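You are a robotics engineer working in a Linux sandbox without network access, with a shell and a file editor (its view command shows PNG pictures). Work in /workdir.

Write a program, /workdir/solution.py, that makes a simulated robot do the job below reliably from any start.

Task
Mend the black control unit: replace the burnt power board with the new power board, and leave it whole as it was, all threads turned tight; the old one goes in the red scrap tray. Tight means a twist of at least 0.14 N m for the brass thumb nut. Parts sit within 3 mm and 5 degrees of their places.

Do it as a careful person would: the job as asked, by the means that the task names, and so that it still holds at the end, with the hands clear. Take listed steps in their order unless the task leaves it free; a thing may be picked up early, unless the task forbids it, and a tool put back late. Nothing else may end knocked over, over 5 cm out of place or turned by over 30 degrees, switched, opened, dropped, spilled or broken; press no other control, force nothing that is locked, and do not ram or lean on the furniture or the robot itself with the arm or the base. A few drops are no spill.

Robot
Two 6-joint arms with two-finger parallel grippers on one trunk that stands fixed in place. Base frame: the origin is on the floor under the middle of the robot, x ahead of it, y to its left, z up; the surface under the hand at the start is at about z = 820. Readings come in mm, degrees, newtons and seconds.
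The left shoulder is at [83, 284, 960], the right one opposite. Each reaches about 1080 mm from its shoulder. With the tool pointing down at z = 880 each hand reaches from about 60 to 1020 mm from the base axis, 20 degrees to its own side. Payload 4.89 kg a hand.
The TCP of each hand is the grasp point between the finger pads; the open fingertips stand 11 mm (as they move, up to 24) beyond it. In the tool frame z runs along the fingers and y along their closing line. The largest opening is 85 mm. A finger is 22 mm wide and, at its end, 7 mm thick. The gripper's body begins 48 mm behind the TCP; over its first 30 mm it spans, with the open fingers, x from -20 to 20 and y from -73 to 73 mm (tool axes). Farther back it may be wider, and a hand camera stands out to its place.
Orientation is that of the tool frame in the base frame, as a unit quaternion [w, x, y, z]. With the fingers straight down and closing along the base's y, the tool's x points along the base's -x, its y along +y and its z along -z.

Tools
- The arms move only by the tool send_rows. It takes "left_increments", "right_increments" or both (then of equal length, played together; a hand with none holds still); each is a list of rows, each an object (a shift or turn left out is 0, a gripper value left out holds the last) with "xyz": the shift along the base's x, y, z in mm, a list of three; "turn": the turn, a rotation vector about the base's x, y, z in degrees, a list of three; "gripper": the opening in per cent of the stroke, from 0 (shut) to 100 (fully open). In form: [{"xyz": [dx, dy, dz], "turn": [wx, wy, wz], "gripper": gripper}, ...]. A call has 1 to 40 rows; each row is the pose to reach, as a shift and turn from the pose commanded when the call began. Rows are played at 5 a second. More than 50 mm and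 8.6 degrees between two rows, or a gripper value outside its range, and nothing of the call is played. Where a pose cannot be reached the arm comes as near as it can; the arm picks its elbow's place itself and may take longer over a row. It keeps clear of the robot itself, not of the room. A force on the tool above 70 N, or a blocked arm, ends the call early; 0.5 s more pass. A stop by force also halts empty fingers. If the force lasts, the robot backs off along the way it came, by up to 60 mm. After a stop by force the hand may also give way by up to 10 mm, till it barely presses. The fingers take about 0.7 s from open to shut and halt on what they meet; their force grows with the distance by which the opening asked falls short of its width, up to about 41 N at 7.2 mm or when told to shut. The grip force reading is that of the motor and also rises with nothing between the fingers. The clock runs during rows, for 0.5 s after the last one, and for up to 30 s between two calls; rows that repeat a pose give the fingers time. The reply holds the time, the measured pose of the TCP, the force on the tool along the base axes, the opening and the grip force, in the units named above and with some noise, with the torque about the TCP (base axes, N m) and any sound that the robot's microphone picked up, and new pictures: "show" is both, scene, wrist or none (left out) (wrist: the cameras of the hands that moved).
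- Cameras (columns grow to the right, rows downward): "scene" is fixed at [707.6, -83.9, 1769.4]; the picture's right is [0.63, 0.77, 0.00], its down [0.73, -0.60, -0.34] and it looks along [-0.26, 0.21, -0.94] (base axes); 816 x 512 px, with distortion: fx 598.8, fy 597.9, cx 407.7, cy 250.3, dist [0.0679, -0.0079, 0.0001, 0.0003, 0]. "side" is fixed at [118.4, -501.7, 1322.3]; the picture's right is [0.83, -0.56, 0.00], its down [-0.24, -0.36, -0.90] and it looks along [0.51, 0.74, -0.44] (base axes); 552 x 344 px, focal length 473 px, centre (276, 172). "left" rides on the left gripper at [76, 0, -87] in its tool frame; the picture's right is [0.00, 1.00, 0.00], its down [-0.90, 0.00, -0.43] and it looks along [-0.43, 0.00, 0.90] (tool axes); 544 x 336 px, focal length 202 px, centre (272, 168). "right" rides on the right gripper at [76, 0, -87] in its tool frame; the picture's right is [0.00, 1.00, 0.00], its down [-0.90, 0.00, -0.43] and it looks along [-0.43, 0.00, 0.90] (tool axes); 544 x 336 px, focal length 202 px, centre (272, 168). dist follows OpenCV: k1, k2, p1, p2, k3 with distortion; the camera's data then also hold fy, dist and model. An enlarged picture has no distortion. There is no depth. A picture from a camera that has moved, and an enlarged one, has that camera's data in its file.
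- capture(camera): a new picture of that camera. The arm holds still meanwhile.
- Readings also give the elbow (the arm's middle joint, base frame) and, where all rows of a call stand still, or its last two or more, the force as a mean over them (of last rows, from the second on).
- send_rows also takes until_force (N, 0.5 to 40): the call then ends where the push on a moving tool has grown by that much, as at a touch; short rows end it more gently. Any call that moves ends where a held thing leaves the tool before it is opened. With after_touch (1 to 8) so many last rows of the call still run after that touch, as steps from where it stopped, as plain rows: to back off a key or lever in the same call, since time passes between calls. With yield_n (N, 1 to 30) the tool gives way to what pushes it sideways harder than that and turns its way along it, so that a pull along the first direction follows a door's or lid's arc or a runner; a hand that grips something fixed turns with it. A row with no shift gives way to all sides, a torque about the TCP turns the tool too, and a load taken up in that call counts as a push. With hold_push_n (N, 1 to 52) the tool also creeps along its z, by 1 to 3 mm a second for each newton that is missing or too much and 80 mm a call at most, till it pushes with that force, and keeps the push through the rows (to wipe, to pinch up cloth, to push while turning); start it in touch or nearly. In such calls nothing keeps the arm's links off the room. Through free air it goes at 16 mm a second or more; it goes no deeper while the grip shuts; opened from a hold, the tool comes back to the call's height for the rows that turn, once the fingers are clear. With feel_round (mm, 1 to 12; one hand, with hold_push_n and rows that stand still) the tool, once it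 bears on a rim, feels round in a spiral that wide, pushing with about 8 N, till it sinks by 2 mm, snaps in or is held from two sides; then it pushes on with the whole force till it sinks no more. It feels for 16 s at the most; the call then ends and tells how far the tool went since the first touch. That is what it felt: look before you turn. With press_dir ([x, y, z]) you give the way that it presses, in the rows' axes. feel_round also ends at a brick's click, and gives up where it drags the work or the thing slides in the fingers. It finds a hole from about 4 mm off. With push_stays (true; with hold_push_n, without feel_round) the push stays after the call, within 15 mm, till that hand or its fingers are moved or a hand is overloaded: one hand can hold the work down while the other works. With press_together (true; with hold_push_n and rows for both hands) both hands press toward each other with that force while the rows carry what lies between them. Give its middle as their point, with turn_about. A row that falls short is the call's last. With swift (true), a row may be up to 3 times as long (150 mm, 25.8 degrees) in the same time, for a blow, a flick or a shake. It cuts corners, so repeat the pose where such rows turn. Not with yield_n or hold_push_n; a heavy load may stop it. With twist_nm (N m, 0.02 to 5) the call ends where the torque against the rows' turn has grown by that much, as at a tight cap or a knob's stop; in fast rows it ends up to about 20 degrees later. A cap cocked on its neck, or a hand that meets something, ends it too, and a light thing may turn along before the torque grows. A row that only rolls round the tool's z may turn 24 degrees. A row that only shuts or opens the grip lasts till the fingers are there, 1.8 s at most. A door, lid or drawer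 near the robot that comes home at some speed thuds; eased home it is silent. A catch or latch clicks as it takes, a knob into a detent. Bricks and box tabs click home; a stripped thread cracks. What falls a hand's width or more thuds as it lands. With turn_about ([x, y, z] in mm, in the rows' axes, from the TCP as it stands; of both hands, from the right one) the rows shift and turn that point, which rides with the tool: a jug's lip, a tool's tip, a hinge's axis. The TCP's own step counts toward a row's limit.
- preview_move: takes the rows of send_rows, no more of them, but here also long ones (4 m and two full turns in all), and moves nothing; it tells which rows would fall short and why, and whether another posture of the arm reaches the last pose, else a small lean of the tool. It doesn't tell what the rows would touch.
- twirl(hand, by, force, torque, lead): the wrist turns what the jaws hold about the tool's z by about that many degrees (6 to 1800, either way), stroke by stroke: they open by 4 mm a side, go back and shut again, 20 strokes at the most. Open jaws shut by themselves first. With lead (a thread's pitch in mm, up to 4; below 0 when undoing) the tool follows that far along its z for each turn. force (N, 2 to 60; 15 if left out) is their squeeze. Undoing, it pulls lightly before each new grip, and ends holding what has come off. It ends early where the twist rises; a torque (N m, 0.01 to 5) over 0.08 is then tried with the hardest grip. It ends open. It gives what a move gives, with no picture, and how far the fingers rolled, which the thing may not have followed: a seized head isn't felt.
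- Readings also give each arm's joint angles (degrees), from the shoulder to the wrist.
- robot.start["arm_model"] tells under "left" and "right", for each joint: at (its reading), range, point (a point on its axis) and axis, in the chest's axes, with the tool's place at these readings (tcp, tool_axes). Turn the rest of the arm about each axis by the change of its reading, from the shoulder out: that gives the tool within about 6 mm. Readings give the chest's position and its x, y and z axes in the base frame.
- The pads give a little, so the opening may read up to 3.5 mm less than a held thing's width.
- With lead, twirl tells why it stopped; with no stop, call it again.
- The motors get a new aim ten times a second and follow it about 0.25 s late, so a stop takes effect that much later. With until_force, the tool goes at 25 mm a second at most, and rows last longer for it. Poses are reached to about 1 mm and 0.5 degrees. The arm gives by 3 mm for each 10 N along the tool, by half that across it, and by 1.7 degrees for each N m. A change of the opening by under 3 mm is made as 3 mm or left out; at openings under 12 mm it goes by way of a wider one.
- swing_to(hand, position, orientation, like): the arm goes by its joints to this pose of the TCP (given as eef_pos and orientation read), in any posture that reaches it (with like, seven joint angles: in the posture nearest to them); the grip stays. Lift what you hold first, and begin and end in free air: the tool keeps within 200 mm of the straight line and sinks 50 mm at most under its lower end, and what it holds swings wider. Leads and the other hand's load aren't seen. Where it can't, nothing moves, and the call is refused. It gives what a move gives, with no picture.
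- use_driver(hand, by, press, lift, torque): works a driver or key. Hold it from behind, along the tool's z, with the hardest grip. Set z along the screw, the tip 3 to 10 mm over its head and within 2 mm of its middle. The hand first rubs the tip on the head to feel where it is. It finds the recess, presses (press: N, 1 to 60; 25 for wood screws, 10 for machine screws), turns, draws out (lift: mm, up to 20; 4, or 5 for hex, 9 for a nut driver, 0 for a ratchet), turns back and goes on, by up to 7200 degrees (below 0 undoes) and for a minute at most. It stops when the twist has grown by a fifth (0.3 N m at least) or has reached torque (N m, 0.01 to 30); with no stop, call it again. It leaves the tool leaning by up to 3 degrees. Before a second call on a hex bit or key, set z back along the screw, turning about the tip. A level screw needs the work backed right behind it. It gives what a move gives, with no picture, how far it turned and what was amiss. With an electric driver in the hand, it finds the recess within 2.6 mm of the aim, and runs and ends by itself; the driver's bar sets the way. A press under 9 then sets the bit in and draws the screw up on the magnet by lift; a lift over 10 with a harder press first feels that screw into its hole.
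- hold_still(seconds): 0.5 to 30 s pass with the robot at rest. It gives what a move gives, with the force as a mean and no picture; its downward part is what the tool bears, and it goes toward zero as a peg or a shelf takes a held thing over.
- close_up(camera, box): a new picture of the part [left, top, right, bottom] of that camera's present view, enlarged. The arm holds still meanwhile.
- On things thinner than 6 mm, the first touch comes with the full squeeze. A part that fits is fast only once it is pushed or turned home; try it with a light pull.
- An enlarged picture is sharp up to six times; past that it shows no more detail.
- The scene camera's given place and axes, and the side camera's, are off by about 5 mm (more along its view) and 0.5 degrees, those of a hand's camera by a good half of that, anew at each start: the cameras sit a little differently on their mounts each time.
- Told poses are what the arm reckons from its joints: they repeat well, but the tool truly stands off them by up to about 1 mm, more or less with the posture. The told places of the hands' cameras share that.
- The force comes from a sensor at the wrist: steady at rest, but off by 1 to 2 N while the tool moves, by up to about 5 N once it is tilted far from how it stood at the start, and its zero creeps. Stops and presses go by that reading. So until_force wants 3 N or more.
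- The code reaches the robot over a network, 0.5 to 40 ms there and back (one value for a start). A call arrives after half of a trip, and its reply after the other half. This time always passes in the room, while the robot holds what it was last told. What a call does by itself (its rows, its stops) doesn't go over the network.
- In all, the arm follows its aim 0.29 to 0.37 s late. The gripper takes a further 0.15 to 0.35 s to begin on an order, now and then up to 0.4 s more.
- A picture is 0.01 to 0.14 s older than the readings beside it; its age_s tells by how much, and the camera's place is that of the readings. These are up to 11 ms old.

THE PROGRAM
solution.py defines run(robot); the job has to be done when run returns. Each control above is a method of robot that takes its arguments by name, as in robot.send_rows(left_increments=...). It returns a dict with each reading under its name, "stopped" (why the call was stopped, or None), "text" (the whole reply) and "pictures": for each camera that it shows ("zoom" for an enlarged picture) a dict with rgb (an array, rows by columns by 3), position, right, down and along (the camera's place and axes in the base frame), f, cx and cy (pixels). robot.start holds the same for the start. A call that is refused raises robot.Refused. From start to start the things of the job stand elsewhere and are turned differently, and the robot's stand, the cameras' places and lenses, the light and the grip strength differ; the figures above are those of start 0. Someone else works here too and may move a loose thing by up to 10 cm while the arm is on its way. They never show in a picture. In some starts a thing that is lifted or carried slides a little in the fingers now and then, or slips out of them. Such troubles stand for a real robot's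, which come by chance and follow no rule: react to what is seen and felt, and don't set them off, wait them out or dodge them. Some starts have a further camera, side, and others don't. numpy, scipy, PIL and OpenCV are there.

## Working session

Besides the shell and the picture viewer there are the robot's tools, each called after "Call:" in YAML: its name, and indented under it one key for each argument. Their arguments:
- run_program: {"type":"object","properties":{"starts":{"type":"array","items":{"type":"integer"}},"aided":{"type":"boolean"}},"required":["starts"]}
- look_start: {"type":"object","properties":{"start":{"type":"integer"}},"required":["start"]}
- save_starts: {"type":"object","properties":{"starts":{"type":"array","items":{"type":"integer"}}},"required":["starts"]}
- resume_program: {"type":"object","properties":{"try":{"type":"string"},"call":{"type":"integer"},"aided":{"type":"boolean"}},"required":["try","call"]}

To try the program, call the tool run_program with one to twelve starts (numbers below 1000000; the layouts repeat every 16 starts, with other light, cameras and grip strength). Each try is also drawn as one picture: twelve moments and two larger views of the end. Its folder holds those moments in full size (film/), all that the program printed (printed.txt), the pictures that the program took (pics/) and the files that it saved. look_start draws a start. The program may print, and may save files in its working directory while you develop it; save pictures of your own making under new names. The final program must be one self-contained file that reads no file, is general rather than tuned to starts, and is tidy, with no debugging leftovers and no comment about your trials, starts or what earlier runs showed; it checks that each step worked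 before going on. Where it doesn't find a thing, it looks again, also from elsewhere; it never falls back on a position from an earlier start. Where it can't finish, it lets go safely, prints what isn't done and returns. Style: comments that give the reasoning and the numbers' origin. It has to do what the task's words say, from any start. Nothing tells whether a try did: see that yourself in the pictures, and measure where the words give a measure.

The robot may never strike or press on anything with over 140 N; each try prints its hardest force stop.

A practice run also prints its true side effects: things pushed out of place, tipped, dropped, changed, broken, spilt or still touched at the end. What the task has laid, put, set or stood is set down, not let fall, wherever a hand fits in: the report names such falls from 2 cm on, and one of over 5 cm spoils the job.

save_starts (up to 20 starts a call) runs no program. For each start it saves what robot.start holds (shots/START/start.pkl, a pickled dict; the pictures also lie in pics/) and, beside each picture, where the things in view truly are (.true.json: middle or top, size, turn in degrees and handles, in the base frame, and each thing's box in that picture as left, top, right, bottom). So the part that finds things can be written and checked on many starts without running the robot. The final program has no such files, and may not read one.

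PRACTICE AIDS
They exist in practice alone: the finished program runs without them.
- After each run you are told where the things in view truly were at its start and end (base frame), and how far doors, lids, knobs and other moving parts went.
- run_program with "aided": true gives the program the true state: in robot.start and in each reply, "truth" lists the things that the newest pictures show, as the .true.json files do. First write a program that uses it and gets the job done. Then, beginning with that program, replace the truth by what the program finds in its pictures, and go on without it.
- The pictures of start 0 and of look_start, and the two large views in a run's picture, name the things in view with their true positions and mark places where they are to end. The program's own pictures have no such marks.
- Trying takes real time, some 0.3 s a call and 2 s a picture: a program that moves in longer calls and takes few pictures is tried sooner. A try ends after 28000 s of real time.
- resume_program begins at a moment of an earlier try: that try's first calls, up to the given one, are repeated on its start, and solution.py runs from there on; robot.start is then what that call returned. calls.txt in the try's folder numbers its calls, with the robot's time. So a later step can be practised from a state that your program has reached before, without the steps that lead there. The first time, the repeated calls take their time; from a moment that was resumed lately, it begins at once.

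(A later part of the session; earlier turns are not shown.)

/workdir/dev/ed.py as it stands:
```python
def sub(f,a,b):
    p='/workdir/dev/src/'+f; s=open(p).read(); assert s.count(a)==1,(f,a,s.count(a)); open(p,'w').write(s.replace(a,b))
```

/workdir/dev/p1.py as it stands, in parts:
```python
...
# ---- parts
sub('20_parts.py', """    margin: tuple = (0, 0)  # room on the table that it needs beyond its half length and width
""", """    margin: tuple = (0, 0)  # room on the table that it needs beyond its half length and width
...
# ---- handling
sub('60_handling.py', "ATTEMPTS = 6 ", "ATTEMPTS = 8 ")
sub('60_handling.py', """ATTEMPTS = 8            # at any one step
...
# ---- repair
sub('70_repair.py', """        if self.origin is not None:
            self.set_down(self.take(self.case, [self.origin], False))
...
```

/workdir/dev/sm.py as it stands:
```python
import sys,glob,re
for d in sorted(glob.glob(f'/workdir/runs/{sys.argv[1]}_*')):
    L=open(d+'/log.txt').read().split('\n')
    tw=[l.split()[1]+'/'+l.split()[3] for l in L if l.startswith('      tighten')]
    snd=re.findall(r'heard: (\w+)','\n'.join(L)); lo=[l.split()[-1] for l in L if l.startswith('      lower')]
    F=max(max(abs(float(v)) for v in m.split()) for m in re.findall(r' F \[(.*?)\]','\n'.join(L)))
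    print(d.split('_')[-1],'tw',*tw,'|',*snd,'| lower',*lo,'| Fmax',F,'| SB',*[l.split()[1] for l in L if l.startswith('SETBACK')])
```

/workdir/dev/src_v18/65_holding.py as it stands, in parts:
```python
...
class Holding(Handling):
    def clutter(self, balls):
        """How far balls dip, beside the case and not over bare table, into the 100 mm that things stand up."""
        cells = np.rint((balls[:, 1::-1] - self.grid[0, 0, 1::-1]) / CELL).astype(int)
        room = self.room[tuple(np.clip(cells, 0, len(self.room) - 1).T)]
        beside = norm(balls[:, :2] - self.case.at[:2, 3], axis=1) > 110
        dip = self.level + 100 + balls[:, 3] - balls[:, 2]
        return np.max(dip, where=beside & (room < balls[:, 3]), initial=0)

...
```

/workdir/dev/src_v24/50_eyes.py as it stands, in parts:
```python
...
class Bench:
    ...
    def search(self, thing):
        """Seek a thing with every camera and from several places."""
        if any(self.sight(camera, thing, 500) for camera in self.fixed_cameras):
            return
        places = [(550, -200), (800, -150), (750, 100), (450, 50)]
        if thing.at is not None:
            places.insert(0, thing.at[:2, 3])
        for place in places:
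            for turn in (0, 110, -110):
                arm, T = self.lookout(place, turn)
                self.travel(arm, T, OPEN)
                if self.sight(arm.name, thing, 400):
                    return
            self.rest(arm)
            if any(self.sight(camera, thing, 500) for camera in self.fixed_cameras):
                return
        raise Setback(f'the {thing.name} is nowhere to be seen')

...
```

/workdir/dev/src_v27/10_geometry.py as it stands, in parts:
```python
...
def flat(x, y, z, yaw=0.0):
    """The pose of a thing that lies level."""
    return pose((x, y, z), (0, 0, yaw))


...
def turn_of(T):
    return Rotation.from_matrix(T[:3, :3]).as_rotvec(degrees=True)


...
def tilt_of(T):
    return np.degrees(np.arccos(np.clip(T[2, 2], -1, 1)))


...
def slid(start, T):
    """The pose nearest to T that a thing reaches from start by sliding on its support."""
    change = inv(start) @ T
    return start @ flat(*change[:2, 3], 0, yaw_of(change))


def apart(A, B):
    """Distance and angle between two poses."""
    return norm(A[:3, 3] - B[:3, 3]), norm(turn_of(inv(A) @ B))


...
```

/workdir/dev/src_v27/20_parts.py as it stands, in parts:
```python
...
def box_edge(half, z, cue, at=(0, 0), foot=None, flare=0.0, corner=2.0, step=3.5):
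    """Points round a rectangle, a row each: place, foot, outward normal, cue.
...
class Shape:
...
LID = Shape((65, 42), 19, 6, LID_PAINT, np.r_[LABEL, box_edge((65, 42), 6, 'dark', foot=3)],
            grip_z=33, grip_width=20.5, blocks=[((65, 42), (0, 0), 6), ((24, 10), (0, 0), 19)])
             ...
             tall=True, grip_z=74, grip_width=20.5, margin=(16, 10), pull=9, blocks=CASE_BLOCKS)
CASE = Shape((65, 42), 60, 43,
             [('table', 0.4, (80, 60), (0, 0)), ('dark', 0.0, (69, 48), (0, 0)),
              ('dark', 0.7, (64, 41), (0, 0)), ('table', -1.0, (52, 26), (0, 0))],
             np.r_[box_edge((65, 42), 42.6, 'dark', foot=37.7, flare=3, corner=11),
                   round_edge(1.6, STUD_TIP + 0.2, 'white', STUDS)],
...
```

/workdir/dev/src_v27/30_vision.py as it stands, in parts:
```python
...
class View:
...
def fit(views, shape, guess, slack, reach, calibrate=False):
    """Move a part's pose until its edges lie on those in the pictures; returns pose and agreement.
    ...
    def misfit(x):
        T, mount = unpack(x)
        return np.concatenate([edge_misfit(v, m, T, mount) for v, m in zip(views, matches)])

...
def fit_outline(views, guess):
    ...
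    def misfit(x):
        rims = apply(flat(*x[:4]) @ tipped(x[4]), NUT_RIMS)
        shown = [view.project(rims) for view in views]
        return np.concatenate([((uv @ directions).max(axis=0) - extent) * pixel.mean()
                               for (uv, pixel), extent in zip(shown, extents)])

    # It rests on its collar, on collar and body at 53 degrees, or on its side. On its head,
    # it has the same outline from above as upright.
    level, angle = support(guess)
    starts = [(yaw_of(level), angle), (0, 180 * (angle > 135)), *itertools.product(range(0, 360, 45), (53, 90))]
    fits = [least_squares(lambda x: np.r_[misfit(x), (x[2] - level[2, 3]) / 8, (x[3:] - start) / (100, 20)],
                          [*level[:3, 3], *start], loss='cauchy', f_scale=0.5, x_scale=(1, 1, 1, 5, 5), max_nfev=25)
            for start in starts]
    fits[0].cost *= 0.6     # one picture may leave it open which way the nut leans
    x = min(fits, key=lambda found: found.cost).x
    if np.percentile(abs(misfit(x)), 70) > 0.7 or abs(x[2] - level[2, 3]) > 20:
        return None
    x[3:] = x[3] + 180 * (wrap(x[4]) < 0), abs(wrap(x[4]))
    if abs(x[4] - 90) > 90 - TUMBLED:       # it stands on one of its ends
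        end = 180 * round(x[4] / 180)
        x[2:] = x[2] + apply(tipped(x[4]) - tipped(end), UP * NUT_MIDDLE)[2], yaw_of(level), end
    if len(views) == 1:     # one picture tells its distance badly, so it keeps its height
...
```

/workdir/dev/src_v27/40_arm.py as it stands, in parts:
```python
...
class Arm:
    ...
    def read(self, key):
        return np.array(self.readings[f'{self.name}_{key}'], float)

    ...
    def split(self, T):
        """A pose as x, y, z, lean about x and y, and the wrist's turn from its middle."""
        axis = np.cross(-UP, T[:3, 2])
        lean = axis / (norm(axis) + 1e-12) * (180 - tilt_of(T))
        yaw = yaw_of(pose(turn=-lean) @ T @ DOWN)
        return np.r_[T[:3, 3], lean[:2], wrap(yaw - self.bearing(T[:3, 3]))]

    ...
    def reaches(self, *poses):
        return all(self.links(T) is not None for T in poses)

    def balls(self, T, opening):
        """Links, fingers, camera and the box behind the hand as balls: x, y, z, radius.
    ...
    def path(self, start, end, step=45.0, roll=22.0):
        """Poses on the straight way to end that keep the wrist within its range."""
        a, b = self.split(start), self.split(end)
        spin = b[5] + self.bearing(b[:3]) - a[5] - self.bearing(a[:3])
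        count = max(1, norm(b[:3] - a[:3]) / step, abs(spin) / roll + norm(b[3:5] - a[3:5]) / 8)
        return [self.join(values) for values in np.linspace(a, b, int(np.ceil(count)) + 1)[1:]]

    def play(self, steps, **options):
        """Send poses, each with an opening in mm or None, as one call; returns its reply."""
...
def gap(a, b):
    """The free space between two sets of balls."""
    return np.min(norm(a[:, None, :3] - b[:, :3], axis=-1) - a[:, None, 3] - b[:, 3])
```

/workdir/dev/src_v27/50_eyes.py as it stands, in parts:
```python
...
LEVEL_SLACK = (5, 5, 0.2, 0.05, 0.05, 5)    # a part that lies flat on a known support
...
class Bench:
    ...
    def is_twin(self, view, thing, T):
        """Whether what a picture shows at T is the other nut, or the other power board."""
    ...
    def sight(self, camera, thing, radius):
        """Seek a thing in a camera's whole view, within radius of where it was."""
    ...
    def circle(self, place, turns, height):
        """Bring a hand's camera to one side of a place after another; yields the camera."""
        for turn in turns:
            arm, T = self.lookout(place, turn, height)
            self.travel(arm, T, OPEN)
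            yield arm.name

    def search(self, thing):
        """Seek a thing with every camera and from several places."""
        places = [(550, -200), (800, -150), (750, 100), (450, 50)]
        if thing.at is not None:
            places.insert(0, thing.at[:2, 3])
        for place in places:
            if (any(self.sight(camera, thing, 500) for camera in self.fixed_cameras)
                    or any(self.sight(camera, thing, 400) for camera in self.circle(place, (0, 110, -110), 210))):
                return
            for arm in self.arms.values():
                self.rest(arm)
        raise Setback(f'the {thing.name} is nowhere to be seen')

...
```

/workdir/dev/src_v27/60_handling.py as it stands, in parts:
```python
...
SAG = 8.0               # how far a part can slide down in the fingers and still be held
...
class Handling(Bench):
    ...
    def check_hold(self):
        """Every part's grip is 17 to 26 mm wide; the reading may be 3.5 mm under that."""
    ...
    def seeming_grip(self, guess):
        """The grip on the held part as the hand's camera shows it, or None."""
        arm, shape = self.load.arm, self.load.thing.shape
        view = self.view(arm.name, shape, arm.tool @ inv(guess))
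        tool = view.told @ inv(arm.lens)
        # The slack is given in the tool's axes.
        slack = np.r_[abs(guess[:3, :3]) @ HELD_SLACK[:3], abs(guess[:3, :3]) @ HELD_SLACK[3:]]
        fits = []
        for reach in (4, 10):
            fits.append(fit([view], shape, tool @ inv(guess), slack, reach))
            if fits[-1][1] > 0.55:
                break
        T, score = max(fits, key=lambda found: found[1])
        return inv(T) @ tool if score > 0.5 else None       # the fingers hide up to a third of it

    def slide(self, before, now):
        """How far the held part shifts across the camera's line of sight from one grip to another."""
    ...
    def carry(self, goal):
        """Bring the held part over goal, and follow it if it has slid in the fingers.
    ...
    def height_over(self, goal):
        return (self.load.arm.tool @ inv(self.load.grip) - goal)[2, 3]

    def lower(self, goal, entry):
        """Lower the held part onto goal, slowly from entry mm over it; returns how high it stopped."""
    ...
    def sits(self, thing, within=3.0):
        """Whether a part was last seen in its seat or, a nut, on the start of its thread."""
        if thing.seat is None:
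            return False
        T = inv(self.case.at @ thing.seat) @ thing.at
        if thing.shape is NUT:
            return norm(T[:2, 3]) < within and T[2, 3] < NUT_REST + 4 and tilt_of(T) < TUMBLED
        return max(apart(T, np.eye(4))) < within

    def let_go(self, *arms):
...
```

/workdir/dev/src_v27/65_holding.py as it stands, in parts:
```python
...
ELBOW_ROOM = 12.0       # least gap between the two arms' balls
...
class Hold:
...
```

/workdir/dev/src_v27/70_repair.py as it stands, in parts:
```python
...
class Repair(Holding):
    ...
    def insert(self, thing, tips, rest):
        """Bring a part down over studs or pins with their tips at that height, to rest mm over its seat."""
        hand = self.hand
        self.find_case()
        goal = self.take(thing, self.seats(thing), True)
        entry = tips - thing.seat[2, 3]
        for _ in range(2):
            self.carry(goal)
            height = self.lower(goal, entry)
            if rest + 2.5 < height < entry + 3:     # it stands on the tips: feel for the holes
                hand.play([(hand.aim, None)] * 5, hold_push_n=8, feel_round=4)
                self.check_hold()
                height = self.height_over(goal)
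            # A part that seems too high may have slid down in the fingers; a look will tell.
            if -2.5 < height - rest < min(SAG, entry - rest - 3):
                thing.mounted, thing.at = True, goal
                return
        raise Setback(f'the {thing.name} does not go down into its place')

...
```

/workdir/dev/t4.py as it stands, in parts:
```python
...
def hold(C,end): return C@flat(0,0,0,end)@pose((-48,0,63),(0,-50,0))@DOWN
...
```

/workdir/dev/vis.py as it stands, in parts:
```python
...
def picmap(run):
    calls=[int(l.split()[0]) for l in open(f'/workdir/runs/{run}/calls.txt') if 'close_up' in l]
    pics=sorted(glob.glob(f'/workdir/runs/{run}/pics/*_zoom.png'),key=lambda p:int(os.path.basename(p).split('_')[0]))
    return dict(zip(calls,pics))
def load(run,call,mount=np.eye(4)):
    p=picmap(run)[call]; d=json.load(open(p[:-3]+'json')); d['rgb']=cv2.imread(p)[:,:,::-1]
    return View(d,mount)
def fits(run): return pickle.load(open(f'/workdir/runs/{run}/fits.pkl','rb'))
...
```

```bash
cd /workdir/dev; python - <<'E'
import pickle,numpy as np
np.set_printoptions(precision=2,suppress=True,linewidth=170)
for run,c,q,out in pickle.load(open('t21.pkl','rb')):
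    a=np.array(out['blue']); b=np.hypot(a[:,0],a[:,1])>.7
    if b.any(): print(run,c,round(q,2),a[b].tolist().__len__(),a[b][0])
E
cat > t22.py <<'E'
exec(open('/workdir/dev/vis.py').read())
import copy,collections
from multiprocessing import Pool
items=[]
for d in sorted(glob.glob('/workdir/runs/02[5-7]_*')):
    run=d.split('/')[-1]
    try: F=fits(run)
    except Exception: continue
    for f in F:
        if 'confirm' in f['who'] and f['q']>.6 and tuple(f['slack'])==LEVEL_SLACK and f['calls'][0] in picmap(run) and f['shape']!='CASE' and tilt_of(f['T'])<2: items.append((run,f))
def job(it):
    run,f=it; v=load(run,f['calls'][0],f['mount']); s=globals()[f['shape']]; R=slid(f['guess'],f['T'])
    rng=np.random.default_rng(f['calls'][0]); out=[]
    for _ in range(4):
        g=R@flat(*rng.uniform(-4,4,2),0,rng.uniform(-2,2))
        T,qq=fit([v],s,g,LEVEL_SLACK,6); out.append((*(inv(R)@T)[:2,3],qq))
    return run,f['calls'][0],f['shape'],f['who'],f['q'],np.array(out)
if __name__=='__main__':
    print(len(items))
    res=Pool(2).map(job,items); pickle.dump(res,open('t22.pkl','wb'))
    by=collections.defaultdict(list)
    for r in res: by[r[2],r[3].split('.')[0] if 'at_nut' not in r[3] else 'at_nut'].append(r[5])
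    for k in sorted(by):
        a=np.concatenate(by[k]); e=norm(a[:,:2],axis=1); ok=e<0.7; lim=.5 if globals()[k[0]].tall else .6
        print(k,'bad',(~ok).sum(),'of',len(e),'bad accepted',((~ok)&(a[:,2]>lim)).sum(),'good rejected',(ok&(a[:,2]<=lim)).sum(), 'worst acc',e[a[:,2]>lim].max().round(1))
E
time OMP_NUM_THREADS=1 python t22.py
```

```text
027_start103 154 0.83 1 [ 3.29 -0.03  0.15]
027_start103 276 0.81 1 [ 3.78 -0.04  0.19]
027_start103 337 0.65 6 [-0.29 -0.69  0.97]
413
('BURNT', 'fetch') bad 0 of 64 bad accepted 0 good rejected 0 worst acc 0.0
('BURNT', 'set_down') bad 0 of 80 bad accepted 0 good rejected 0 worst acc 0.0
('LID', 'fetch') bad 0 of 88 bad accepted 0 good rejected 0 worst acc 0.1
('LID', 'find') bad 0 of 4 bad accepted 0 good rejected 0 worst acc 0.0
('LID', 'fit_loose') bad 0 of 36 bad accepted 0 good rejected 0 worst acc 0.1
('LID', 'g') bad 1 of 24 bad accepted 0 good rejected 0 worst acc 0.1
('LID', 'locate') bad 0 of 8 bad accepted 0 good rejected 0 worst acc 0.0
('LID', 'set_down') bad 0 of 48 bad accepted 0 good rejected 0 worst acc 0.0
('LOGIC', 'fetch') bad 0 of 32 bad accepted 0 good rejected 0 worst acc 0.0
('LOGIC', 'fit_logic') bad 0 of 32 bad accepted 0 good rejected 0 worst acc 0.1
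('LOGIC', 'set_down') bad 0 of 32 bad accepted 0 good rejected 0 worst acc 0.0
('NUT', 'fetch') bad 0 of 168 bad accepted 0 good rejected 0 worst acc 0.4
('NUT', 'find') bad 0 of 16 bad accepted 0 good rejected 4 worst acc 0.1
('NUT', 'fit_loose') bad 0 of 60 bad accepted 0 good rejected 5 worst acc 0.3
('NUT', 'locate') bad 0 of 180 bad accepted 0 good rejected 3 worst acc 0.3
('NUT', 'search') bad 0 of 4 bad accepted 0 good rejected 1 worst acc 0.1
('NUT', 'set_down') bad 0 of 152 bad accepted 0 good rejected 4 worst acc 0.3
('POWER', 'fetch') bad 0 of 80 bad accepted 0 good rejected 0 worst acc 0.0
('POWER', 'find') bad 0 of 44 bad accepted 0 good rejected 0 worst acc 0.0
('POWER', 'fit_loose') bad 0 of 32 bad accepted 0 good rejected 0 worst acc 0.0
('POWER', 'set_down') bad 0 of 16 bad accepted 0 good rejected 0 worst acc 0.0
('TRAY', 'find') bad 1 of 12 bad accepted 1 good rejected 0 worst acc 1.9
('TRAY', 'scrap') bad 4 of 32 bad accepted 4 good rejected 0 worst acc 2.1
('UNIT', 'at_nut') bad 2 of 136 bad accepted 0 good rejected 0 worst acc 0.1
('UNIT', 'find_case') bad 0 of 272 bad accepted 0 good rejected 0 worst acc 0.0
real	0m33.536s
user	1m5.212s
sys	0m0.290s
```

```bash
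cd /workdir/dev; cat > e13.py <<'E'
from ed import sub
sub('20_parts.py','''CASE = Shape((65, 42), 60, 43,
''','''# The open case's outline is told by being bluer than the table, for by darkness alone
# the inner edge of its rim would pass for the outer one.
CASE = Shape((65, 42), 60, 43,
''')
sub('20_parts.py',"np.r_[box_edge((65, 42), 42.6, 'dark',","np.r_[box_edge((65, 42), 42.6, 'blue',")
sub('60_handling.py','''        fits = []
        for reach in (4, 10):
            fits.append(fit([view], shape, tool @ inv(guess), slack, reach))
            if fits[-1][1] > 0.55:
                break
        T, score = max(fits, key=lambda found: found[1])
        return inv(T) @ tool if score > 0.5 else None       # the fingers hide up to a third of it
''','''        fits = []
        for reach in (4, 10):
            fits.append(fit([view], shape, tool @ inv(guess), slack, reach))
            if fits[-1][1] > 0.55:
                break
        T, score = max(fits, key=lambda found: found[1])
        # The fingers hide up to a third of a part; against the black case, only the lid's label shows.
        return inv(T) @ tool if score > (0.3 if shape is LID else 0.5) else None
''')
sub('60_handling.py','''        """Whether a part was last seen in its seat or, a nut, on the start of its thread."""''',
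'''        """Whether a part was last seen in its seat or, a nut, on the start of its thread.

        A board or the lid may have dragged the case along, so it is mainly their height that tells.
        """''')
sub('60_handling.py','''        return max(apart(T, np.eye(4))) < within
''','''        return max(norm(T[:2, 3]) / 2, abs(T[2, 3]) + 1, norm(turn_of(T))) < within
''')
sub('70_repair.py','''        for _ in range(2):
            self.carry(goal)
            height = self.lower(goal, entry)
            if rest + 2.5 < height < entry + 3:     # it stands on the tips: feel for the holes
                hand.play([(hand.aim, None)] * 5, hold_push_n=8, feel_round=4)
                self.check_hold()
                height = self.height_over(goal)
            # A part that seems too high may have slid down in the fingers; a look will tell.
            if -2.5 < height - rest < min(SAG, entry - rest - 3):
''','''        # A part that twice seems too high may have slid down in the fingers; a look will then tell.
        for leeway in (1.5, min(SAG, entry - rest - 3)):
            self.carry(goal)
            height = self.lower(goal, entry)
            if rest + 1.5 < height < entry + 3:     # it stands on the tips, or the lid's 3 mm lip on the rim
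                hand.play([(hand.aim, None)] * 5, hold_push_n=8, feel_round=4)
                self.check_hold()
                height = self.height_over(goal)
            if -2.5 < height - rest < leeway:
''')
E
python e13.py; awk 'length>112{print FILENAME":"FNR": "$0}' src/*.py
```

```text
src/30_vision.py:229:                           [*level[:3, 3], *start], loss='cauchy', f_scale=0.5, x_scale=(1, 1, 1, 5, 5), max_nfev=25)
src/50_eyes.py:136:         guesses = [T for _, T in sorted(guesses, key=lambda guess: -guess[0]) if not self.is_twin(view, thing, T)]
src/50_eyes.py:177:                     or any(self.sight(camera, thing, 400) for camera in self.circle(place, (0, 110, -110), 210))):
src/65_holding.py:33:         return [Hold(arm, T, opening, balls[i], clutter[i]) for i, T in enumerate(poses) if height[i].min() > 27]
src/65_holding.py:45:             if all(arm.reaches(P) and gap(arm.balls(P, hold.opening), waiting) > ELBOW_ROOM for P in path[::-1]):
```

```bash
cd /workdir/dev; cat > e14.py <<'E'
from ed import sub
sub('30_vision.py','''    fits = [least_squares(lambda x: np.r_[misfit(x), (x[2] - level[2, 3]) / 8, (x[3:] - start) / (100, 20)],
                          [*level[:3, 3], *start], loss='cauchy', f_scale=0.5, x_scale=(1, 1, 1, 5, 5), max_nfev=25)
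            for start in starts]
''','''    fits = [least_squares(lambda x: np.r_[misfit(x), (x[2] - level[2, 3]) / 8, (x[3:] - start) / (100, 20)],
                          [*level[:3, 3], *start], x_scale=(1, 1, 1, 5, 5),
                          loss='cauchy', f_scale=0.5, max_nfev=25) for start in starts]
''')
sub('50_eyes.py','''        guesses = [T for _, T in sorted(guesses, key=lambda guess: -guess[0]) if not self.is_twin(view, thing, T)]
        for guess in guesses[:4]:
''','''        guesses.sort(key=lambda guess: -guess[0])
        for guess in [T for _, T in guesses if not self.is_twin(view, thing, T)][:4]:
''')
sub('50_eyes.py','''            if (any(self.sight(camera, thing, 500) for camera in self.fixed_cameras)
                    or any(self.sight(camera, thing, 400) for camera in self.circle(place, (0, 110, -110), 210))):
                return
''','''            if any(self.sight(camera, thing, 500) for camera in self.fixed_cameras):
                return
            if any(self.sight(camera, thing, 400) for camera in self.circle(place, (0, 110, -110), 210)):
                return
''')
sub('65_holding.py','''        return [Hold(arm, T, opening, balls[i], clutter[i]) for i, T in enumerate(poses) if height[i].min() > 27]
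''','''        return [Hold(arm, T, opening, balls[i], clutter[i])
                for i, T in enumerate(poses) if height[i].min() > 27]
''')
sub('65_holding.py','''            if all(arm.reaches(P) and gap(arm.balls(P, hold.opening), waiting) > ELBOW_ROOM for P in path[::-1]):
''','''            if all(arm.reaches(P) and gap(arm.balls(P, hold.opening), waiting) > ELBOW_ROOM
                   for P in reversed(path)):
''')
E
python e14.py; awk 'length>112{print FILENAME":"FNR": "$0}' src/*.py; sh build.sh
```

```text
1859 solution.py
```

Call:
run_program:
  starts: [112,113,114,118,120,123,125,126]

```text
start 112: the program ran to its end; ended at 807 s after 451 calls; force stops 1, the hardest at 70 N; side effects: none; picture: runs/028_start112/film.png
truly, at the start (base frame, mm): control unit case middle [671.0, 37.0, 850.0], turned -67.0 degrees; new power board middle [493.0, -34.0, 831.0], turned -34.0 degrees; control unit lid middle [668.0, 43.0, 870.0], turned -67.0 degrees; brass thumb nut middle [647.0, 90.0, 875.0], turned -67.0 degrees; brass thumb nut middle [689.0, -5.0, 875.0], turned -67.0 degrees; ctl scrap top [469.0, 194.0, 824.0], turned -47.0 degrees; steel parts dish middle [573.0, 290.0, 841.0], turned -45.0 degrees; soft paint brush middle [714.0, 361.0, 828.0], turned -37.0 degrees; smoky glass fuse middle [735.0, 185.0, 825.0], turned -59.0 degrees; clear glass fuse middle [716.0, 152.0, 825.0], turned -33.0 degrees; lab beaker middle [863.0, 339.0, 867.0], turned -45.0 degrees; wash bowl middle [753.0, 499.0, 854.0], turned -45.0 degrees; power lock switch middle [795.0, 114.0, 853.0], turned to -13.0 degrees (shut -13.0, open 13.0); red scrap tray middle [469.0, 194.0, 831.0], turned -47.0 degrees; throttle knob middle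 [829.0, 80.0, 860.0], turned to 0.0 degrees (shut 0.0, open 230.0); test throttle box middle [817.0, 88.0, 834.0], turned -45.0 degrees
truly, at the end (base frame, mm): control unit case middle [682.0, 36.0, 850.0], turned -57.0 degrees; new power board middle [678.0, 41.0, 835.0], turned -57.0 degrees; control unit lid middle [679.0, 40.0, 870.0], turned -57.0 degrees; brass thumb nut middle [650.0, 84.0, 879.0], turned 67.0 degrees; brass thumb nut middle [707.0, -2.0, 875.0], turned -176.0 degrees; burnt power board middle [468.0, 193.0, 835.0], turned -48.0 degrees; ctl scrap top [469.0, 194.0, 824.0], turned -47.0 degrees; steel parts dish middle [573.0, 290.0, 841.0], turned -45.0 degrees; red scrap tray middle [469.0, 194.0, 831.0], turned -47.0 degrees
truly, parts that move: power lock switch turns from -13 (shut) to 13 (open) degrees: -13 at the start, -13 to -13 on the way, -13 at the end; throttle knob turns from 0 (shut) to 230 (open) degrees: 0 at the start, 0 to 0 on the way, 0 at the end
Trying again: the lid is not in the fingers.
Trying again: the lid is not in the fingers.
Stopped: row 1 steps farther than a row can; nothing moved. Not done: screw the second thumb nut tight; put the unit back

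start 113: the program ran to its end; ended at 810 s after 412 calls; force stops 0; side effects: none; picture: runs/028_start113/film.png
truly, at the start (base frame, mm): control unit case middle [650.0, -72.0, 850.0], turned -35.0 degrees; new power board middle [447.0, -32.0, 831.0], turned 91.0 degrees; control unit lid middle [645.0, -68.0, 870.0], turned -35.0 degrees; brass thumb nut middle [602.0, -39.0, 875.0], turned -35.0 degrees; brass thumb nut middle [687.0, -98.0, 875.0], turned -35.0 degrees; ctl scrap top [467.0, 135.0, 824.0], turned -45.0 degrees; steel parts dish middle [573.0, 219.0, 841.0], turned -45.0 degrees; red scrap tray middle [467.0, 135.0, 831.0], turned -45.0 degrees; soft paint brush middle [714.0, 290.0, 828.0], turned -37.0 degrees; clear glass fuse middle [716.0, 82.0, 825.0], turned -33.0 degrees; smoky glass fuse middle [735.0, 115.0, 825.0], turned -59.0 degrees; power lock switch middle [795.0, 44.0, 853.0], turned to -13.0 degrees (shut -13.0, open 13.0)
truly, at the end (base frame, mm): control unit case middle [650.0, -70.0, 850.0], turned -36.0 degrees; new power board middle [644.0, -66.0, 835.0], turned -35.0 degrees; control unit lid middle [645.0, -67.0, 870.0], turned -36.0 degrees; brass thumb nut middle [602.0, -36.0, 875.0], turned 35.0 degrees; brass thumb nut middle [687.0, -97.0, 875.0], turned 179.0 degrees; burnt power board middle [466.0, 135.0, 835.0], turned -27.0 degrees; ctl scrap top [467.0, 135.0, 824.0], turned -45.0 degrees; steel parts dish middle [573.0, 219.0, 841.0], turned -45.0 degrees
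truly, parts that move: power lock switch turns from -13 (shut) to 13 (open) degrees: -13 at the start, -13 to -13 on the way, -13 at the end; throttle knob turns from 0 (shut) to 230 (open) degrees: 0 at the start, 0 to 0 on the way, 0 at the end

start 114: the program ran to its end; ended at 832 s after 450 calls; force stops 0; side effects: none; picture: runs/028_start114/film.png
truly, at the start (base frame, mm): control unit case middle [562.0, -63.0, 850.0], turned 23.0 degrees; new power board middle [420.0, -5.0, 831.0], turned -144.0 degrees; control unit lid middle [556.0, -65.0, 870.0], turned 23.0 degrees; brass thumb nut middle [509.0, -86.0, 875.0], turned 23.0 degrees; brass thumb nut middle [604.0, -45.0, 875.0], turned 23.0 degrees; ctl scrap top [502.0, 99.0, 824.0], turned -45.0 degrees; steel parts dish middle [608.0, 184.0, 841.0], turned -45.0 degrees; red scrap tray middle [502.0, 99.0, 831.0], turned -45.0 degrees; soft paint brush middle [750.0, 255.0, 828.0], turned -37.0 degrees; smoky glass fuse middle [770.0, 79.0, 825.0], turned -59.0 degrees; clear glass fuse middle [751.0, 46.0, 825.0], turned -33.0 degrees
truly, at the end (base frame, mm): control unit case middle [561.0, -61.0, 850.0], turned 23.0 degrees; new power board middle [554.0, -64.0, 835.0], turned 24.0 degrees; control unit lid middle [556.0, -64.0, 870.0], turned 23.0 degrees; brass thumb nut middle [508.0, -84.0, 875.0], turned -123.0 degrees; brass thumb nut middle [603.0, -43.0, 875.0], turned -130.0 degrees; burnt power board middle [502.0, 100.0, 835.0], turned -27.0 degrees; ctl scrap top [502.0, 99.0, 824.0], turned -45.0 degrees
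truly, parts that move: power lock switch turns from -13 (shut) to 13 (open) degrees: -13 at the start, -13 to -13 on the way, -13 at the end; throttle knob turns from 0 (shut) to 230 (open) degrees: 0 at the start, 0 to 0 on the way, 0 at the end
Trying again: the right arm did not get where it was sent (None).

start 118: the program ran to its end; ended at 820 s after 414 calls; force stops 0; side effects: none; picture: runs/028_start118/film.png
truly, at the start (base frame, mm): control unit case middle [667.0, -107.0, 850.0], turned -60.0 degrees; new power board middle [437.0, -26.0, 831.0], turned 98.0 degrees; control unit lid middle [663.0, -102.0, 870.0], turned -60.0 degrees; brass thumb nut middle [637.0, -57.0, 875.0], turned -60.0 degrees; brass thumb nut middle [690.0, -147.0, 875.0], turned -60.0 degrees; ctl scrap top [509.0, 76.0, 824.0], turned -52.0 degrees; steel parts dish middle [608.0, 184.0, 841.0], turned -45.0 degrees; red scrap tray middle [509.0, 76.0, 831.0], turned -52.0 degrees; soft paint brush middle [750.0, 255.0, 828.0], turned -37.0 degrees; smoky glass fuse middle [770.0, 79.0, 825.0], turned -59.0 degrees; wash bowl middle [788.0, 392.0, 854.0], turned -45.0 degrees; clear glass fuse middle [751.0, 46.0, 825.0], turned -33.0 degrees; lab beaker middle [898.0, 233.0, 867.0], turned -45.0 degrees; throttle knob middle [865.0, -26.0, 860.0], turned to 0.0 degrees (shut 0.0, open 230.0); power lock switch middle [830.0, 8.0, 853.0], turned to -13.0 degrees (shut -13.0, open 13.0)
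truly, at the end (base frame, mm): control unit case middle [670.0, -105.0, 850.0], turned -58.0 degrees; new power board middle [666.0, -100.0, 835.0], turned -58.0 degrees; control unit lid middle [667.0, -99.0, 870.0], turned -58.0 degrees; brass thumb nut middle [639.0, -55.0, 875.0], turned -81.0 degrees; brass thumb nut middle [694.0, -143.0, 875.0], turned -174.0 degrees; burnt power board middle [509.0, 77.0, 835.0], turned -33.0 degrees; ctl scrap top [509.0, 76.0, 824.0], turned -52.0 degrees
truly, parts that move: throttle knob turns from 0 (shut) to 230 (open) degrees: 0 at the start, 0 to 0 on the way, 0 at the end; power lock switch turns from -13 (shut) to 13 (open) degrees: -13 at the start, -13 to -13 on the way, -13 at the end

start 120: the program ran to its end; ended at 835 s after 436 calls; force stops 0; side effects: none; picture: runs/028_start120/film.png
truly, at the start (base frame, mm): control unit case middle [787.0, -121.0, 850.0], turned -15.0 degrees; new power board middle [616.0, -52.0, 831.0], turned 6.0 degrees; control unit lid middle [781.0, -120.0, 870.0], turned -15.0 degrees; brass thumb nut middle [731.0, -106.0, 875.0], turned -15.0 degrees; brass thumb nut middle [831.0, -133.0, 875.0], turned -15.0 degrees; ctl scrap top [459.0, 59.0, 824.0], turned -45.0 degrees; steel parts dish middle [608.0, 184.0, 841.0], turned -45.0 degrees; red scrap tray middle [459.0, 59.0, 831.0], turned -45.0 degrees; clear glass fuse middle [751.0, 47.0, 825.0], turned -33.0 degrees; soft paint brush middle [749.0, 255.0, 828.0], turned -37.0 degrees; smoky glass fuse middle [770.0, 79.0, 825.0], turned -59.0 degrees; power lock switch middle [830.0, 9.0, 853.0], turned to -13.0 degrees (shut -13.0, open 13.0); wash bowl middle [788.0,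 393.0, 854.0], turned -45.0 degrees; throttle knob middle [865.0, -26.0, 860.0], turned to 0.0 degrees (shut 0.0, open 230.0); test throttle box middle [852.0, -17.0, 834.0], turned -45.0 degrees; lab beaker middle [898.0, 234.0, 867.0], turned -45.0 degrees
truly, at the end (base frame, mm): control unit case middle [785.0, -123.0, 850.0], turned -16.0 degrees; new power board middle [779.0, -121.0, 835.0], turned -16.0 degrees; control unit lid middle [780.0, -121.0, 870.0], turned -16.0 degrees; brass thumb nut middle [729.0, -107.0, 875.0], turned 9.0 degrees; brass thumb nut middle [829.0, -135.0, 875.0], turned -159.0 degrees; burnt power board middle [458.0, 58.0, 835.0], turned -27.0 degrees; ctl scrap top [459.0, 59.0, 824.0], turned -45.0 degrees
truly, parts that move: power lock switch turns from -13 (shut) to 13 (open) degrees: -13 at the start, -13 to -13 on the way, -13 at the end; throttle knob turns from 0 (shut) to 230 (open) degrees: 0 at the start, 0 to 0 on the way, 0 at the end

start 123: the program ran to its end; ended at 852 s after 416 calls; force stops 0; side effects: none; picture: runs/028_start123/film.png
truly, at the start (base frame, mm): control unit case middle [635.0, -159.0, 850.0], turned -48.0 degrees; new power board middle [650.0, -23.0, 831.0], turned 128.0 degrees; control unit lid middle [630.0, -154.0, 870.0], turned -48.0 degrees; brass thumb nut middle [596.0, -115.0, 875.0], turned -48.0 degrees; brass thumb nut middle [665.0, -193.0, 875.0], turned -48.0 degrees; ctl scrap top [459.0, 21.0, 824.0], turned 85.0 degrees; steel parts dish middle [608.0, 184.0, 841.0], turned -45.0 degrees; red scrap tray middle [459.0, 21.0, 831.0], turned 85.0 degrees; soft paint brush middle [750.0, 255.0, 828.0], turned -37.0 degrees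; clear glass fuse middle [751.0, 46.0, 825.0], turned -33.0 degrees; smoky glass fuse middle [770.0, 79.0, 825.0], turned -59.0 degrees; power lock switch middle [830.0, 8.0, 853.0], turned to -13.0 degrees (shut -13.0, open 13.0); wash bowl middle [788.0, 392.0, 854.0], turned -45.0 degrees; lab beaker middle [898.0, 233.0, 867.0], turned -45.0 degrees; throttle knob middle [865.0, -26.0, 860.0], turned to 0.0 degrees (shut 0.0, open 230.0); test throttle box middle [852.0, -18.0, 834.0], turned -45.0 degrees
truly, at the end (base frame, mm): control unit case middle [638.0, -157.0, 850.0], turned -48.0 degrees; new power board middle [634.0, -153.0, 835.0], turned -49.0 degrees; control unit lid middle [634.0, -152.0, 870.0], turned -49.0 degrees; brass thumb nut middle [599.0, -113.0, 875.0], turned -69.0 degrees; brass thumb nut middle [668.0, -191.0, 875.0], turned -120.0 degrees; burnt power board middle [460.0, 22.0, 835.0], turned -77.0 degrees; ctl scrap top [459.0, 21.0, 824.0], turned 85.0 degrees
truly, parts that move: power lock switch turns from -13 (shut) to 13 (open) degrees: -13 at the start, -13 to -13 on the way, -13 at the end; throttle knob turns from 0 (shut) to 230 (open) degrees: 0 at the start, 0 to 0 on the way, 0 at the end

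start 125: the program ran to its end; ended at 819 s after 417 calls; force stops 0; side effects: none; picture: runs/028_start125/film.png
truly, at the start (base frame, mm): control unit case middle [745.0, 45.0, 850.0], turned -39.0 degrees; new power board middle [666.0, -29.0, 831.0], turned -20.0 degrees; control unit lid middle [740.0, 49.0, 870.0], turned -39.0 degrees; brass thumb nut middle [700.0, 82.0, 875.0], turned -39.0 degrees; brass thumb nut middle [781.0, 17.0, 875.0], turned -39.0 degrees; ctl scrap top [542.0, 112.0, 824.0], turned -15.0 degrees; red scrap tray middle [542.0, 112.0, 831.0], turned -15.0 degrees; steel parts dish middle [679.0, 255.0, 841.0], turned -45.0 degrees; soft paint brush middle [820.0, 325.0, 828.0], turned -37.0 degrees; clear glass fuse middle [822.0, 117.0, 825.0], turned -33.0 degrees
truly, at the end (base frame, mm): control unit case middle [744.0, 39.0, 850.0], turned -33.0 degrees; new power board middle [738.0, 43.0, 835.0], turned -33.0 degrees; control unit lid middle [739.0, 42.0, 870.0], turned -33.0 degrees; brass thumb nut middle [694.0, 70.0, 875.0], turned 50.0 degrees; brass thumb nut middle [782.0, 14.0, 875.0], turned -96.0 degrees; burnt power board middle [541.0, 110.0, 835.0], turned -33.0 degrees; ctl scrap top [542.0, 112.0, 824.0], turned -15.0 degrees
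truly, parts that move: power lock switch turns from -13 (shut) to 13 (open) degrees: -13 at the start, -13 to -13 on the way, -13 at the end; throttle knob turns from 0 (shut) to 230 (open) degrees: 0 at the start, 0 to 0 on the way, 0 at the end

start 126: the program ran to its end; ended at 786 s after 412 calls; force stops 0; side effects: none; picture: runs/028_start126/film.png
truly, at the start (base frame, mm): control unit case middle [611.0, -10.0, 850.0], turned -38.0 degrees; new power board middle [430.0, 48.0, 831.0], turned -139.0 degrees; control unit lid middle [606.0, -6.0, 870.0], turned -38.0 degrees; brass thumb nut middle [565.0, 26.0, 875.0], turned -38.0 degrees; brass thumb nut middle [647.0, -38.0, 875.0], turned -38.0 degrees; ctl scrap top [481.0, 165.0, 824.0], turned -45.0 degrees; steel parts dish middle [573.0, 290.0, 841.0], turned -45.0 degrees; soft paint brush middle [714.0, 361.0, 828.0], turned -37.0 degrees; wash bowl middle [753.0, 499.0, 854.0], turned -45.0 degrees; smoky glass fuse middle [735.0, 185.0, 825.0], turned -59.0 degrees; red scrap tray middle [481.0, 165.0, 831.0], turned -45.0 degrees; clear glass fuse middle [716.0, 152.0, 825.0], turned -33.0 degrees; lab beaker middle [863.0, 339.0, 867.0], turned -45.0 degrees; power lock switch middle [795.0, 114.0, 853.0], turned to -13.0 degrees (shut -13.0, open 13.0); scrubbing brush middle [887.0, 442.0, 837.0], turned -25.0 degrees; throttle knob middle [829.0, 80.0, 860.0], turned to 0.0 degrees (shut 0.0, open 230.0)
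truly, at the end (base frame, mm): control unit case middle [612.0, -7.0, 850.0], turned -39.0 degrees; new power board middle [608.0, -2.0, 835.0], turned -38.0 degrees; control unit lid middle [608.0, -2.0, 870.0], turned -39.0 degrees; brass thumb nut middle [567.0, 30.0, 875.0], turned 121.0 degrees; brass thumb nut middle [648.0, -35.0, 875.0], turned -155.0 degrees; burnt power board middle [480.0, 164.0, 835.0], turned -26.0 degrees; ctl scrap top [481.0, 165.0, 824.0], turned -45.0 degrees; steel parts dish middle [573.0, 290.0, 841.0], turned -45.0 degrees; red scrap tray middle [481.0, 165.0, 831.0], turned -45.0 degrees
truly, parts that move: power lock switch turns from -13 (shut) to 13 (open) degrees: -13 at the start, -13 to -13 on the way, -13 at the end; throttle knob turns from 0 (shut) to 230 (open) degrees: 0 at the start, 0 to 0 on the way, 0 at the end
```

```bash
cd /workdir; python dev/sm.py 028; grep -n -E "STEP|SETBACK" runs/028_start112/log.txt; tail -42 runs/028_start112/log.txt | cut -c1-250 | sed 's/  */ /g'
```

```text
start112 tw 0.35/2 | pop snap | lower 0.5 0.9 1.1 0.8 0.0 0.2 0.7 2.8 4.6 4.7 | Fmax 18.0 | SB 140 306
start113 tw 0.22/2 0.32/28 | pop snap | lower 1.0 0.4 0.0 0.5 -0.0 0.0 0.8 0.1 4.7 4.9 | Fmax 19.0 | SB
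start114 tw 0.30/16 0.25/44 | pop snap | lower 1.2 1.4 0.4 10.1 -0.2 0.2 -0.1 0.7 0.1 4.6 11.6 | Fmax 17.9 | SB 172
start118 tw 0.33/14 0.25/14 | pop snap | lower 1.5 1.4 -0.3 0.5 -0.1 0.2 0.9 0.5 4.5 11.5 | Fmax 19.9 | SB
start120 tw 0.26/34 0.29/28 | pop snap | lower 1.1 0.2 -1.1 0.8 0.5 0.8 0.6 0.1 4.7 5.0 | Fmax 18.3 | SB
start123 tw 0.30/2 0.26/8 | pop snap | lower 0.8 1.2 0.4 0.6 0.1 7.8 0.8 0.1 4.6 4.7 | Fmax 18.5 | SB
start125 tw 0.27/16 0.28/16 | pop snap | lower 0.5 0.9 -0.2 0.8 -0.2 -0.2 0.7 0.3 11.5 4.6 | Fmax 17.0 | SB
start126 tw 0.35/8 0.41/26 | pop snap | lower 0.5 2.5 -0.1 0.2 -0.1 -0.0 1.0 2.6 4.9 4.5 | Fmax 19.3 | SB
1:STEP 0 survey
18:STEP 22 bring_near
21:STEP 24 calibrate
31:STEP 38 remove first thumb nut
76:STEP 79 remove second thumb nut
128:STEP 127 remove lid
146:SETBACK 140 the lid is not in the fingers
191:STEP 180 remove logic board
228:STEP 212 scrap
263:STEP 240 fit_loose new power board
293:STEP 264 fit_logic
327:STEP 294 fit_loose lid
341:SETBACK 306 the lid is not in the fingers
381:STEP 346 fit_nut first thumb nut
439:STEP 399 fit_nut second thumb nut
412 t726.4 r carry.travel.move n4 [648.7 88.5 931.6 -0.1 0.8 97.3] e [-0.9 -0. -0.4] 0.67 F [0.2 0.1 0. ] Mz 0.03 w 19.9 
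 fit 413 insert.carry.seeming_grip NUT q 0.65 [ 648.1 89.63 899.31 -156.72 -1.88 -1.73] d [ 0.26 -0.51 -0.01 0.01 -1.47 -0.52]
 slide second thumb nut insert.carry.g 0.14 [-0.56 0.12 0.01] [-0.12 -1.56 0.01]
414 t727.5 r g.lower.move n2 [648.7 88.6 931.6 -0.1 0.8 97.3] e [-0.9 0.1 -0.4] 0.67 F [ 0.1 0.1 -0.2] Mz 0.04 w 19.9 
415 t729.1 r g.lower.feel n5 [648.5 88.4 919.7 -0.1 0.8 97.4] e [-1.1 -0.1 -0.2] 0.7 F [-0.1 0.6 0.9] Mz 0.03 w 19.9 
416 t730.1 r lower.settle.move n2 [648.4 88.5 915.5 -0.1 0.8 97.4] e [-1.2 -0. -0.4] 0.7 F [-0.5 0.1 0.1] Mz 0.03 w 19.9 
417 t731.1 r lower.settle.move n2 [650.2 88.1 916.2 0.2 -0.1 97. ] e [ 0.6 -0.4 0.3] 0.48 F [-0.7 0.9 0.8] Mz 0.02 w 19.9 
418 t732.1 r lower.settle.move n2 [649.1 88.8 916.3 -0.5 0.2 97.4] e [-0.5 0.3 0.4] 0.52 F [0.4 0.5 0.8] Mz 0.03 w 19.9 
419 t734.8 r g.lower.feel n14 [649.5 89.2 902.6 -0.4 0.2 97.4] e [-0.1 0.7 10.7] 0.42 F [-0.5 0. 1.1] Mz 0.04 w 19.9 stopped in row 11 (right hand): the force on the tool change 
 lower second thumb nut 4.7
420 t736.0 r leave_seated.release.set_fingers n2 [649.5 89.2 902.6 -0.4 0.2 97.4] e [0. 0. 0.] 0.0 F [-0.2 0. 0.4] Mz 0.04 w 27.2 
421 t737.2 r release.rise.move n3 [649.2 89.2 931.9 -0.4 0.2 97.4] e [-0.3 0. -0.1] 0.0 F [-0.7 0.1 0.1] Mz 0.01 w 27.2 
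422 t739.3 r leave_seated.travel.move n2 [649.2 89.2 931.8 -0.4 0.2 97.4] e [-0.3 0. -0.2] 0.0 F [-0.5 0.4 -0.2] Mz 0.01 w 85.1 
 fit 423 fit_loose.leave_seated.confirm NUT q 0.73 [650.42 88.46 871.76 -66.88 -0. 0. ] d [-0.08 0.66 0.06 0. -0. 0. ]
424 t740.5 r find.travel.move n3 [670.4 39.4 931.6 0.2 -0.1 86. ] e [ 0.1 -0.9 -0.4] 0.36 F [-0.5 -0.4 0.1] Mz 0.03 w 85.1 
 fit 425 find_case.find.confirm UNIT q 0.86 [670.43 40.56 820.09 -67.18 0.02 -0.01] d [-0.17 0.25 0.09 -0.3 0.02 -0.01]
426 t744.6 r at_nut.travel.move n5 [649.9 88.4 932.3 -0.2 -0.3 -1.3] e [-0.4 -0.1 0.3] 0.44 F [ 0.3 0.5 -0.4] Mz 0.03 w 27.7 
427 t747.8 l at_nut.holding.move n13 [744.9 208.8 959. -39.7 30.4 149.3] e [-0.8 -0.8 -0.3] 0.29 F [ 0.7 -1.3 -0.6] Mz -0.16 w 0.0 
428 t749.2 l at_nut.holding.move n4 [745.6 89.1 959. -39.6 30.3 158.6] e [-0.1 -0.5 -0.3] 0.35 F [ 1.3 -1.2 -1.1] Mz -0.19 w 0.0 
429 t753.6 l at_nut.holding.feel n19 [712.9 46.5 899. -39.7 30.4 162.4] e [-0.4 -0.4 -0.3] 0.29 F [ 1.3 -1.1 -0.5] Mz -0.19 w 0.0 
430 t756.1 l at_nut.holding.feel n11 [713. 46.3 886.7 -39.7 30.4 162.4] e [-0.3 -0.6 5.4] 0.29 F [ 0.6 -1.3 0.5] Mz -0.17 w 0.0 stopped in row 10 (left hand): the force on the tool changed 
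431 t757.3 l fit_nut.at_nut.holding n3 [713. 46.4 886.6 -39.8 30.4 162.4] e [0. 0.1 3.9] 0.11 F [-0.7 -1.3 9.5] Mz -0.22 w 0.0 
432 t758.5 l fit_nut.at_nut.holding n3 [713.1 46.4 886.5 -39.9 30.5 162.4] e [0.1 0.1 5.1] 0.21 F [-1.5 -1.5 12.1] Mz -0.23 w 0.0 
 fit 433 fit_nut.at_nut.confirm UNIT q 0.82 [670.33 40.34 819.93 -67.32 0. 0.02] d [ 0.16 -0.18 -0.07 -0.14 0. 0.02]
434 t760.4 r fit_nut.straddle.move n6 [649.8 87.7 932.4 0.4 -0.2 108.8] e [-0.5 -0.6 0.4] 0.49 F [-0.1 0.5 -0.1] Mz 0.02 w 27.7 
435 t762.0 r fit_nut.straddle.feel n5 [650. 88. 917.1 0.4 -0.2 108.8] e [-0.3 -0.3 0.1] 0.51 F [ 0.2 -0.1 0.8] Mz 0.02 w 27.7 
436 t764.2 r fit_nut.straddle.feel n8 [649.4 88.3 899.7 0.4 -0.2 108.7] e [-0.9 -0. 0.7] 0.51 F [-0.2 -0.1 1. ] Mz 0.03 w 27.7 
437 t768.0 r persist.fit_nut n14 [ 649.9 88.4 898. -0.1 0.1 -111.4] e [-0.4 0.1 1.1] 0.44 F [1.3 2.9 2.2] Mz 0.05 w 19.9 
438 t774.5 r persist.fit_nut n24 [ 651.2 86.2 898.5 -0.7 0.3 -110.7] e [ 0.9 -2.1 1.6] 0.74 F [ 0.6 -7.7 4.6] Mz 0.04 w 19.9 
439 t780.9 r persist.fit_nut n24 [ 651.2 85.9 898.5 -0.7 0.2 -110.8] e [ 0.9 -2.4 1.6] 0.77 F [ 1.9 -8.1 3.6] Mz 0.03 w 19.9 
440 t787.0 r persist.fit_nut n24 [ 650.5 85.7 898.7 -0.7 0.2 -110.5] e [ 0.2 -2.6 1.8] 0.83 F [ 0.2 -6.7 4.7] Mz 0.05 w 19.9 
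441 t790.3 r persist.fit_nut n24 [649.7 84.5 900.9 3.2 -1.3 62.6] e [-0.6 -3.8 4. ] 173.33 F [-0.1 0.5 0.1] Mz 0.02 w 26.3 stopped in row 12 (right hand): the force on the tool passed stops so far: 1, the hardest at 70 N
442 t791.5 r at_nut.let_go.set_fingers n2 [649.7 83.9 900.6 3.2 -1.3 62.8] e [ 0. -0.6 -0.3] 0.16 F [-0.3 0.3 1.1] Mz 0.01 w 33.6 stops so far: 1, the hardest at 70 N
443 t792.7 r let_go.rise.move n3 [649.2 83.5 931.5 3.2 -1.3 62.8] e [-0.5 -1. -0.5] 0.16 F [-0.4 0.3 0.8] Mz -0.01 w 33.6 stops so far: 1, the hardest at 70 N
444 t794.3 r fit_nut.at_nut.move n5 [650.1 88. 931.3 0.2 0.4 -1. ] e [-0.2 -0.5 -0.7] 0.49 F [-0.2 -0.6 1.1] Mz 0.01 w 33.6 stops so far: 1, the hardest at 70 N
445 t795.9 l at_nut.holding.move n5 [717.6 55. 904.4 -43.2 31.2 161.3] e [4.3 8.1 5.1] 3.6 F [ 0.9 -1.8 -1.4] Mz -0.2 w 0.0 stops so far: 1, the hardest at 70 N
446 t797.3 l at_nut.holding.move n4 [713.6 47. 898.8 -39.7 30.3 162. ] e [ 0.3 0.1 -0.5] 0.24 F [ 1.2 -1.5 -1.3] Mz -0.21 w 0.0 stops so far: 1, the hardest at 70 N
447 t798.5 l at_nut.holding.move n3 [745.8 90.3 959.2 -39.8 30. 158.3] e [ 0.1 0.7 -0.1] 0.2 F [ 0.9 -1.9 -0.8] Mz -0.21 w 0.0 stops so far: 1, the hardest at 70 N
448 t800.0 l at_nut.holding.move n4 [745.7 210.3 959.3 -39.9 30. 149. ] e [ 0. 0.7 -0. ] 0.2 F [ 1.4 -1.7 -0.5] Mz -0.22 w 0.0 stops so far: 1, the hardest at 70 N
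449 t803.2 l holding.rest.move n13 [ 399.8 420.1 1169.7 -0.2 0.1 -0.2] e [-0.2 0.2 -0.4] 0.29 F [ 0.9 -0.3 0. ] Mz 0.0 w 0.0 stops so far: 1, the hardest at 70 N
450 t806.8 r withdraw.rest.move n15 [ 399.2 -420.1 1169.7 0.3 -0.1 0.2] e [-0.8 0. -0.4] 0.37 F [0.1 0.5 0.1] Mz 0.0 w 33.6 stops so far: 1, the hardest at 70 N
wall 1221.7607026100159
```

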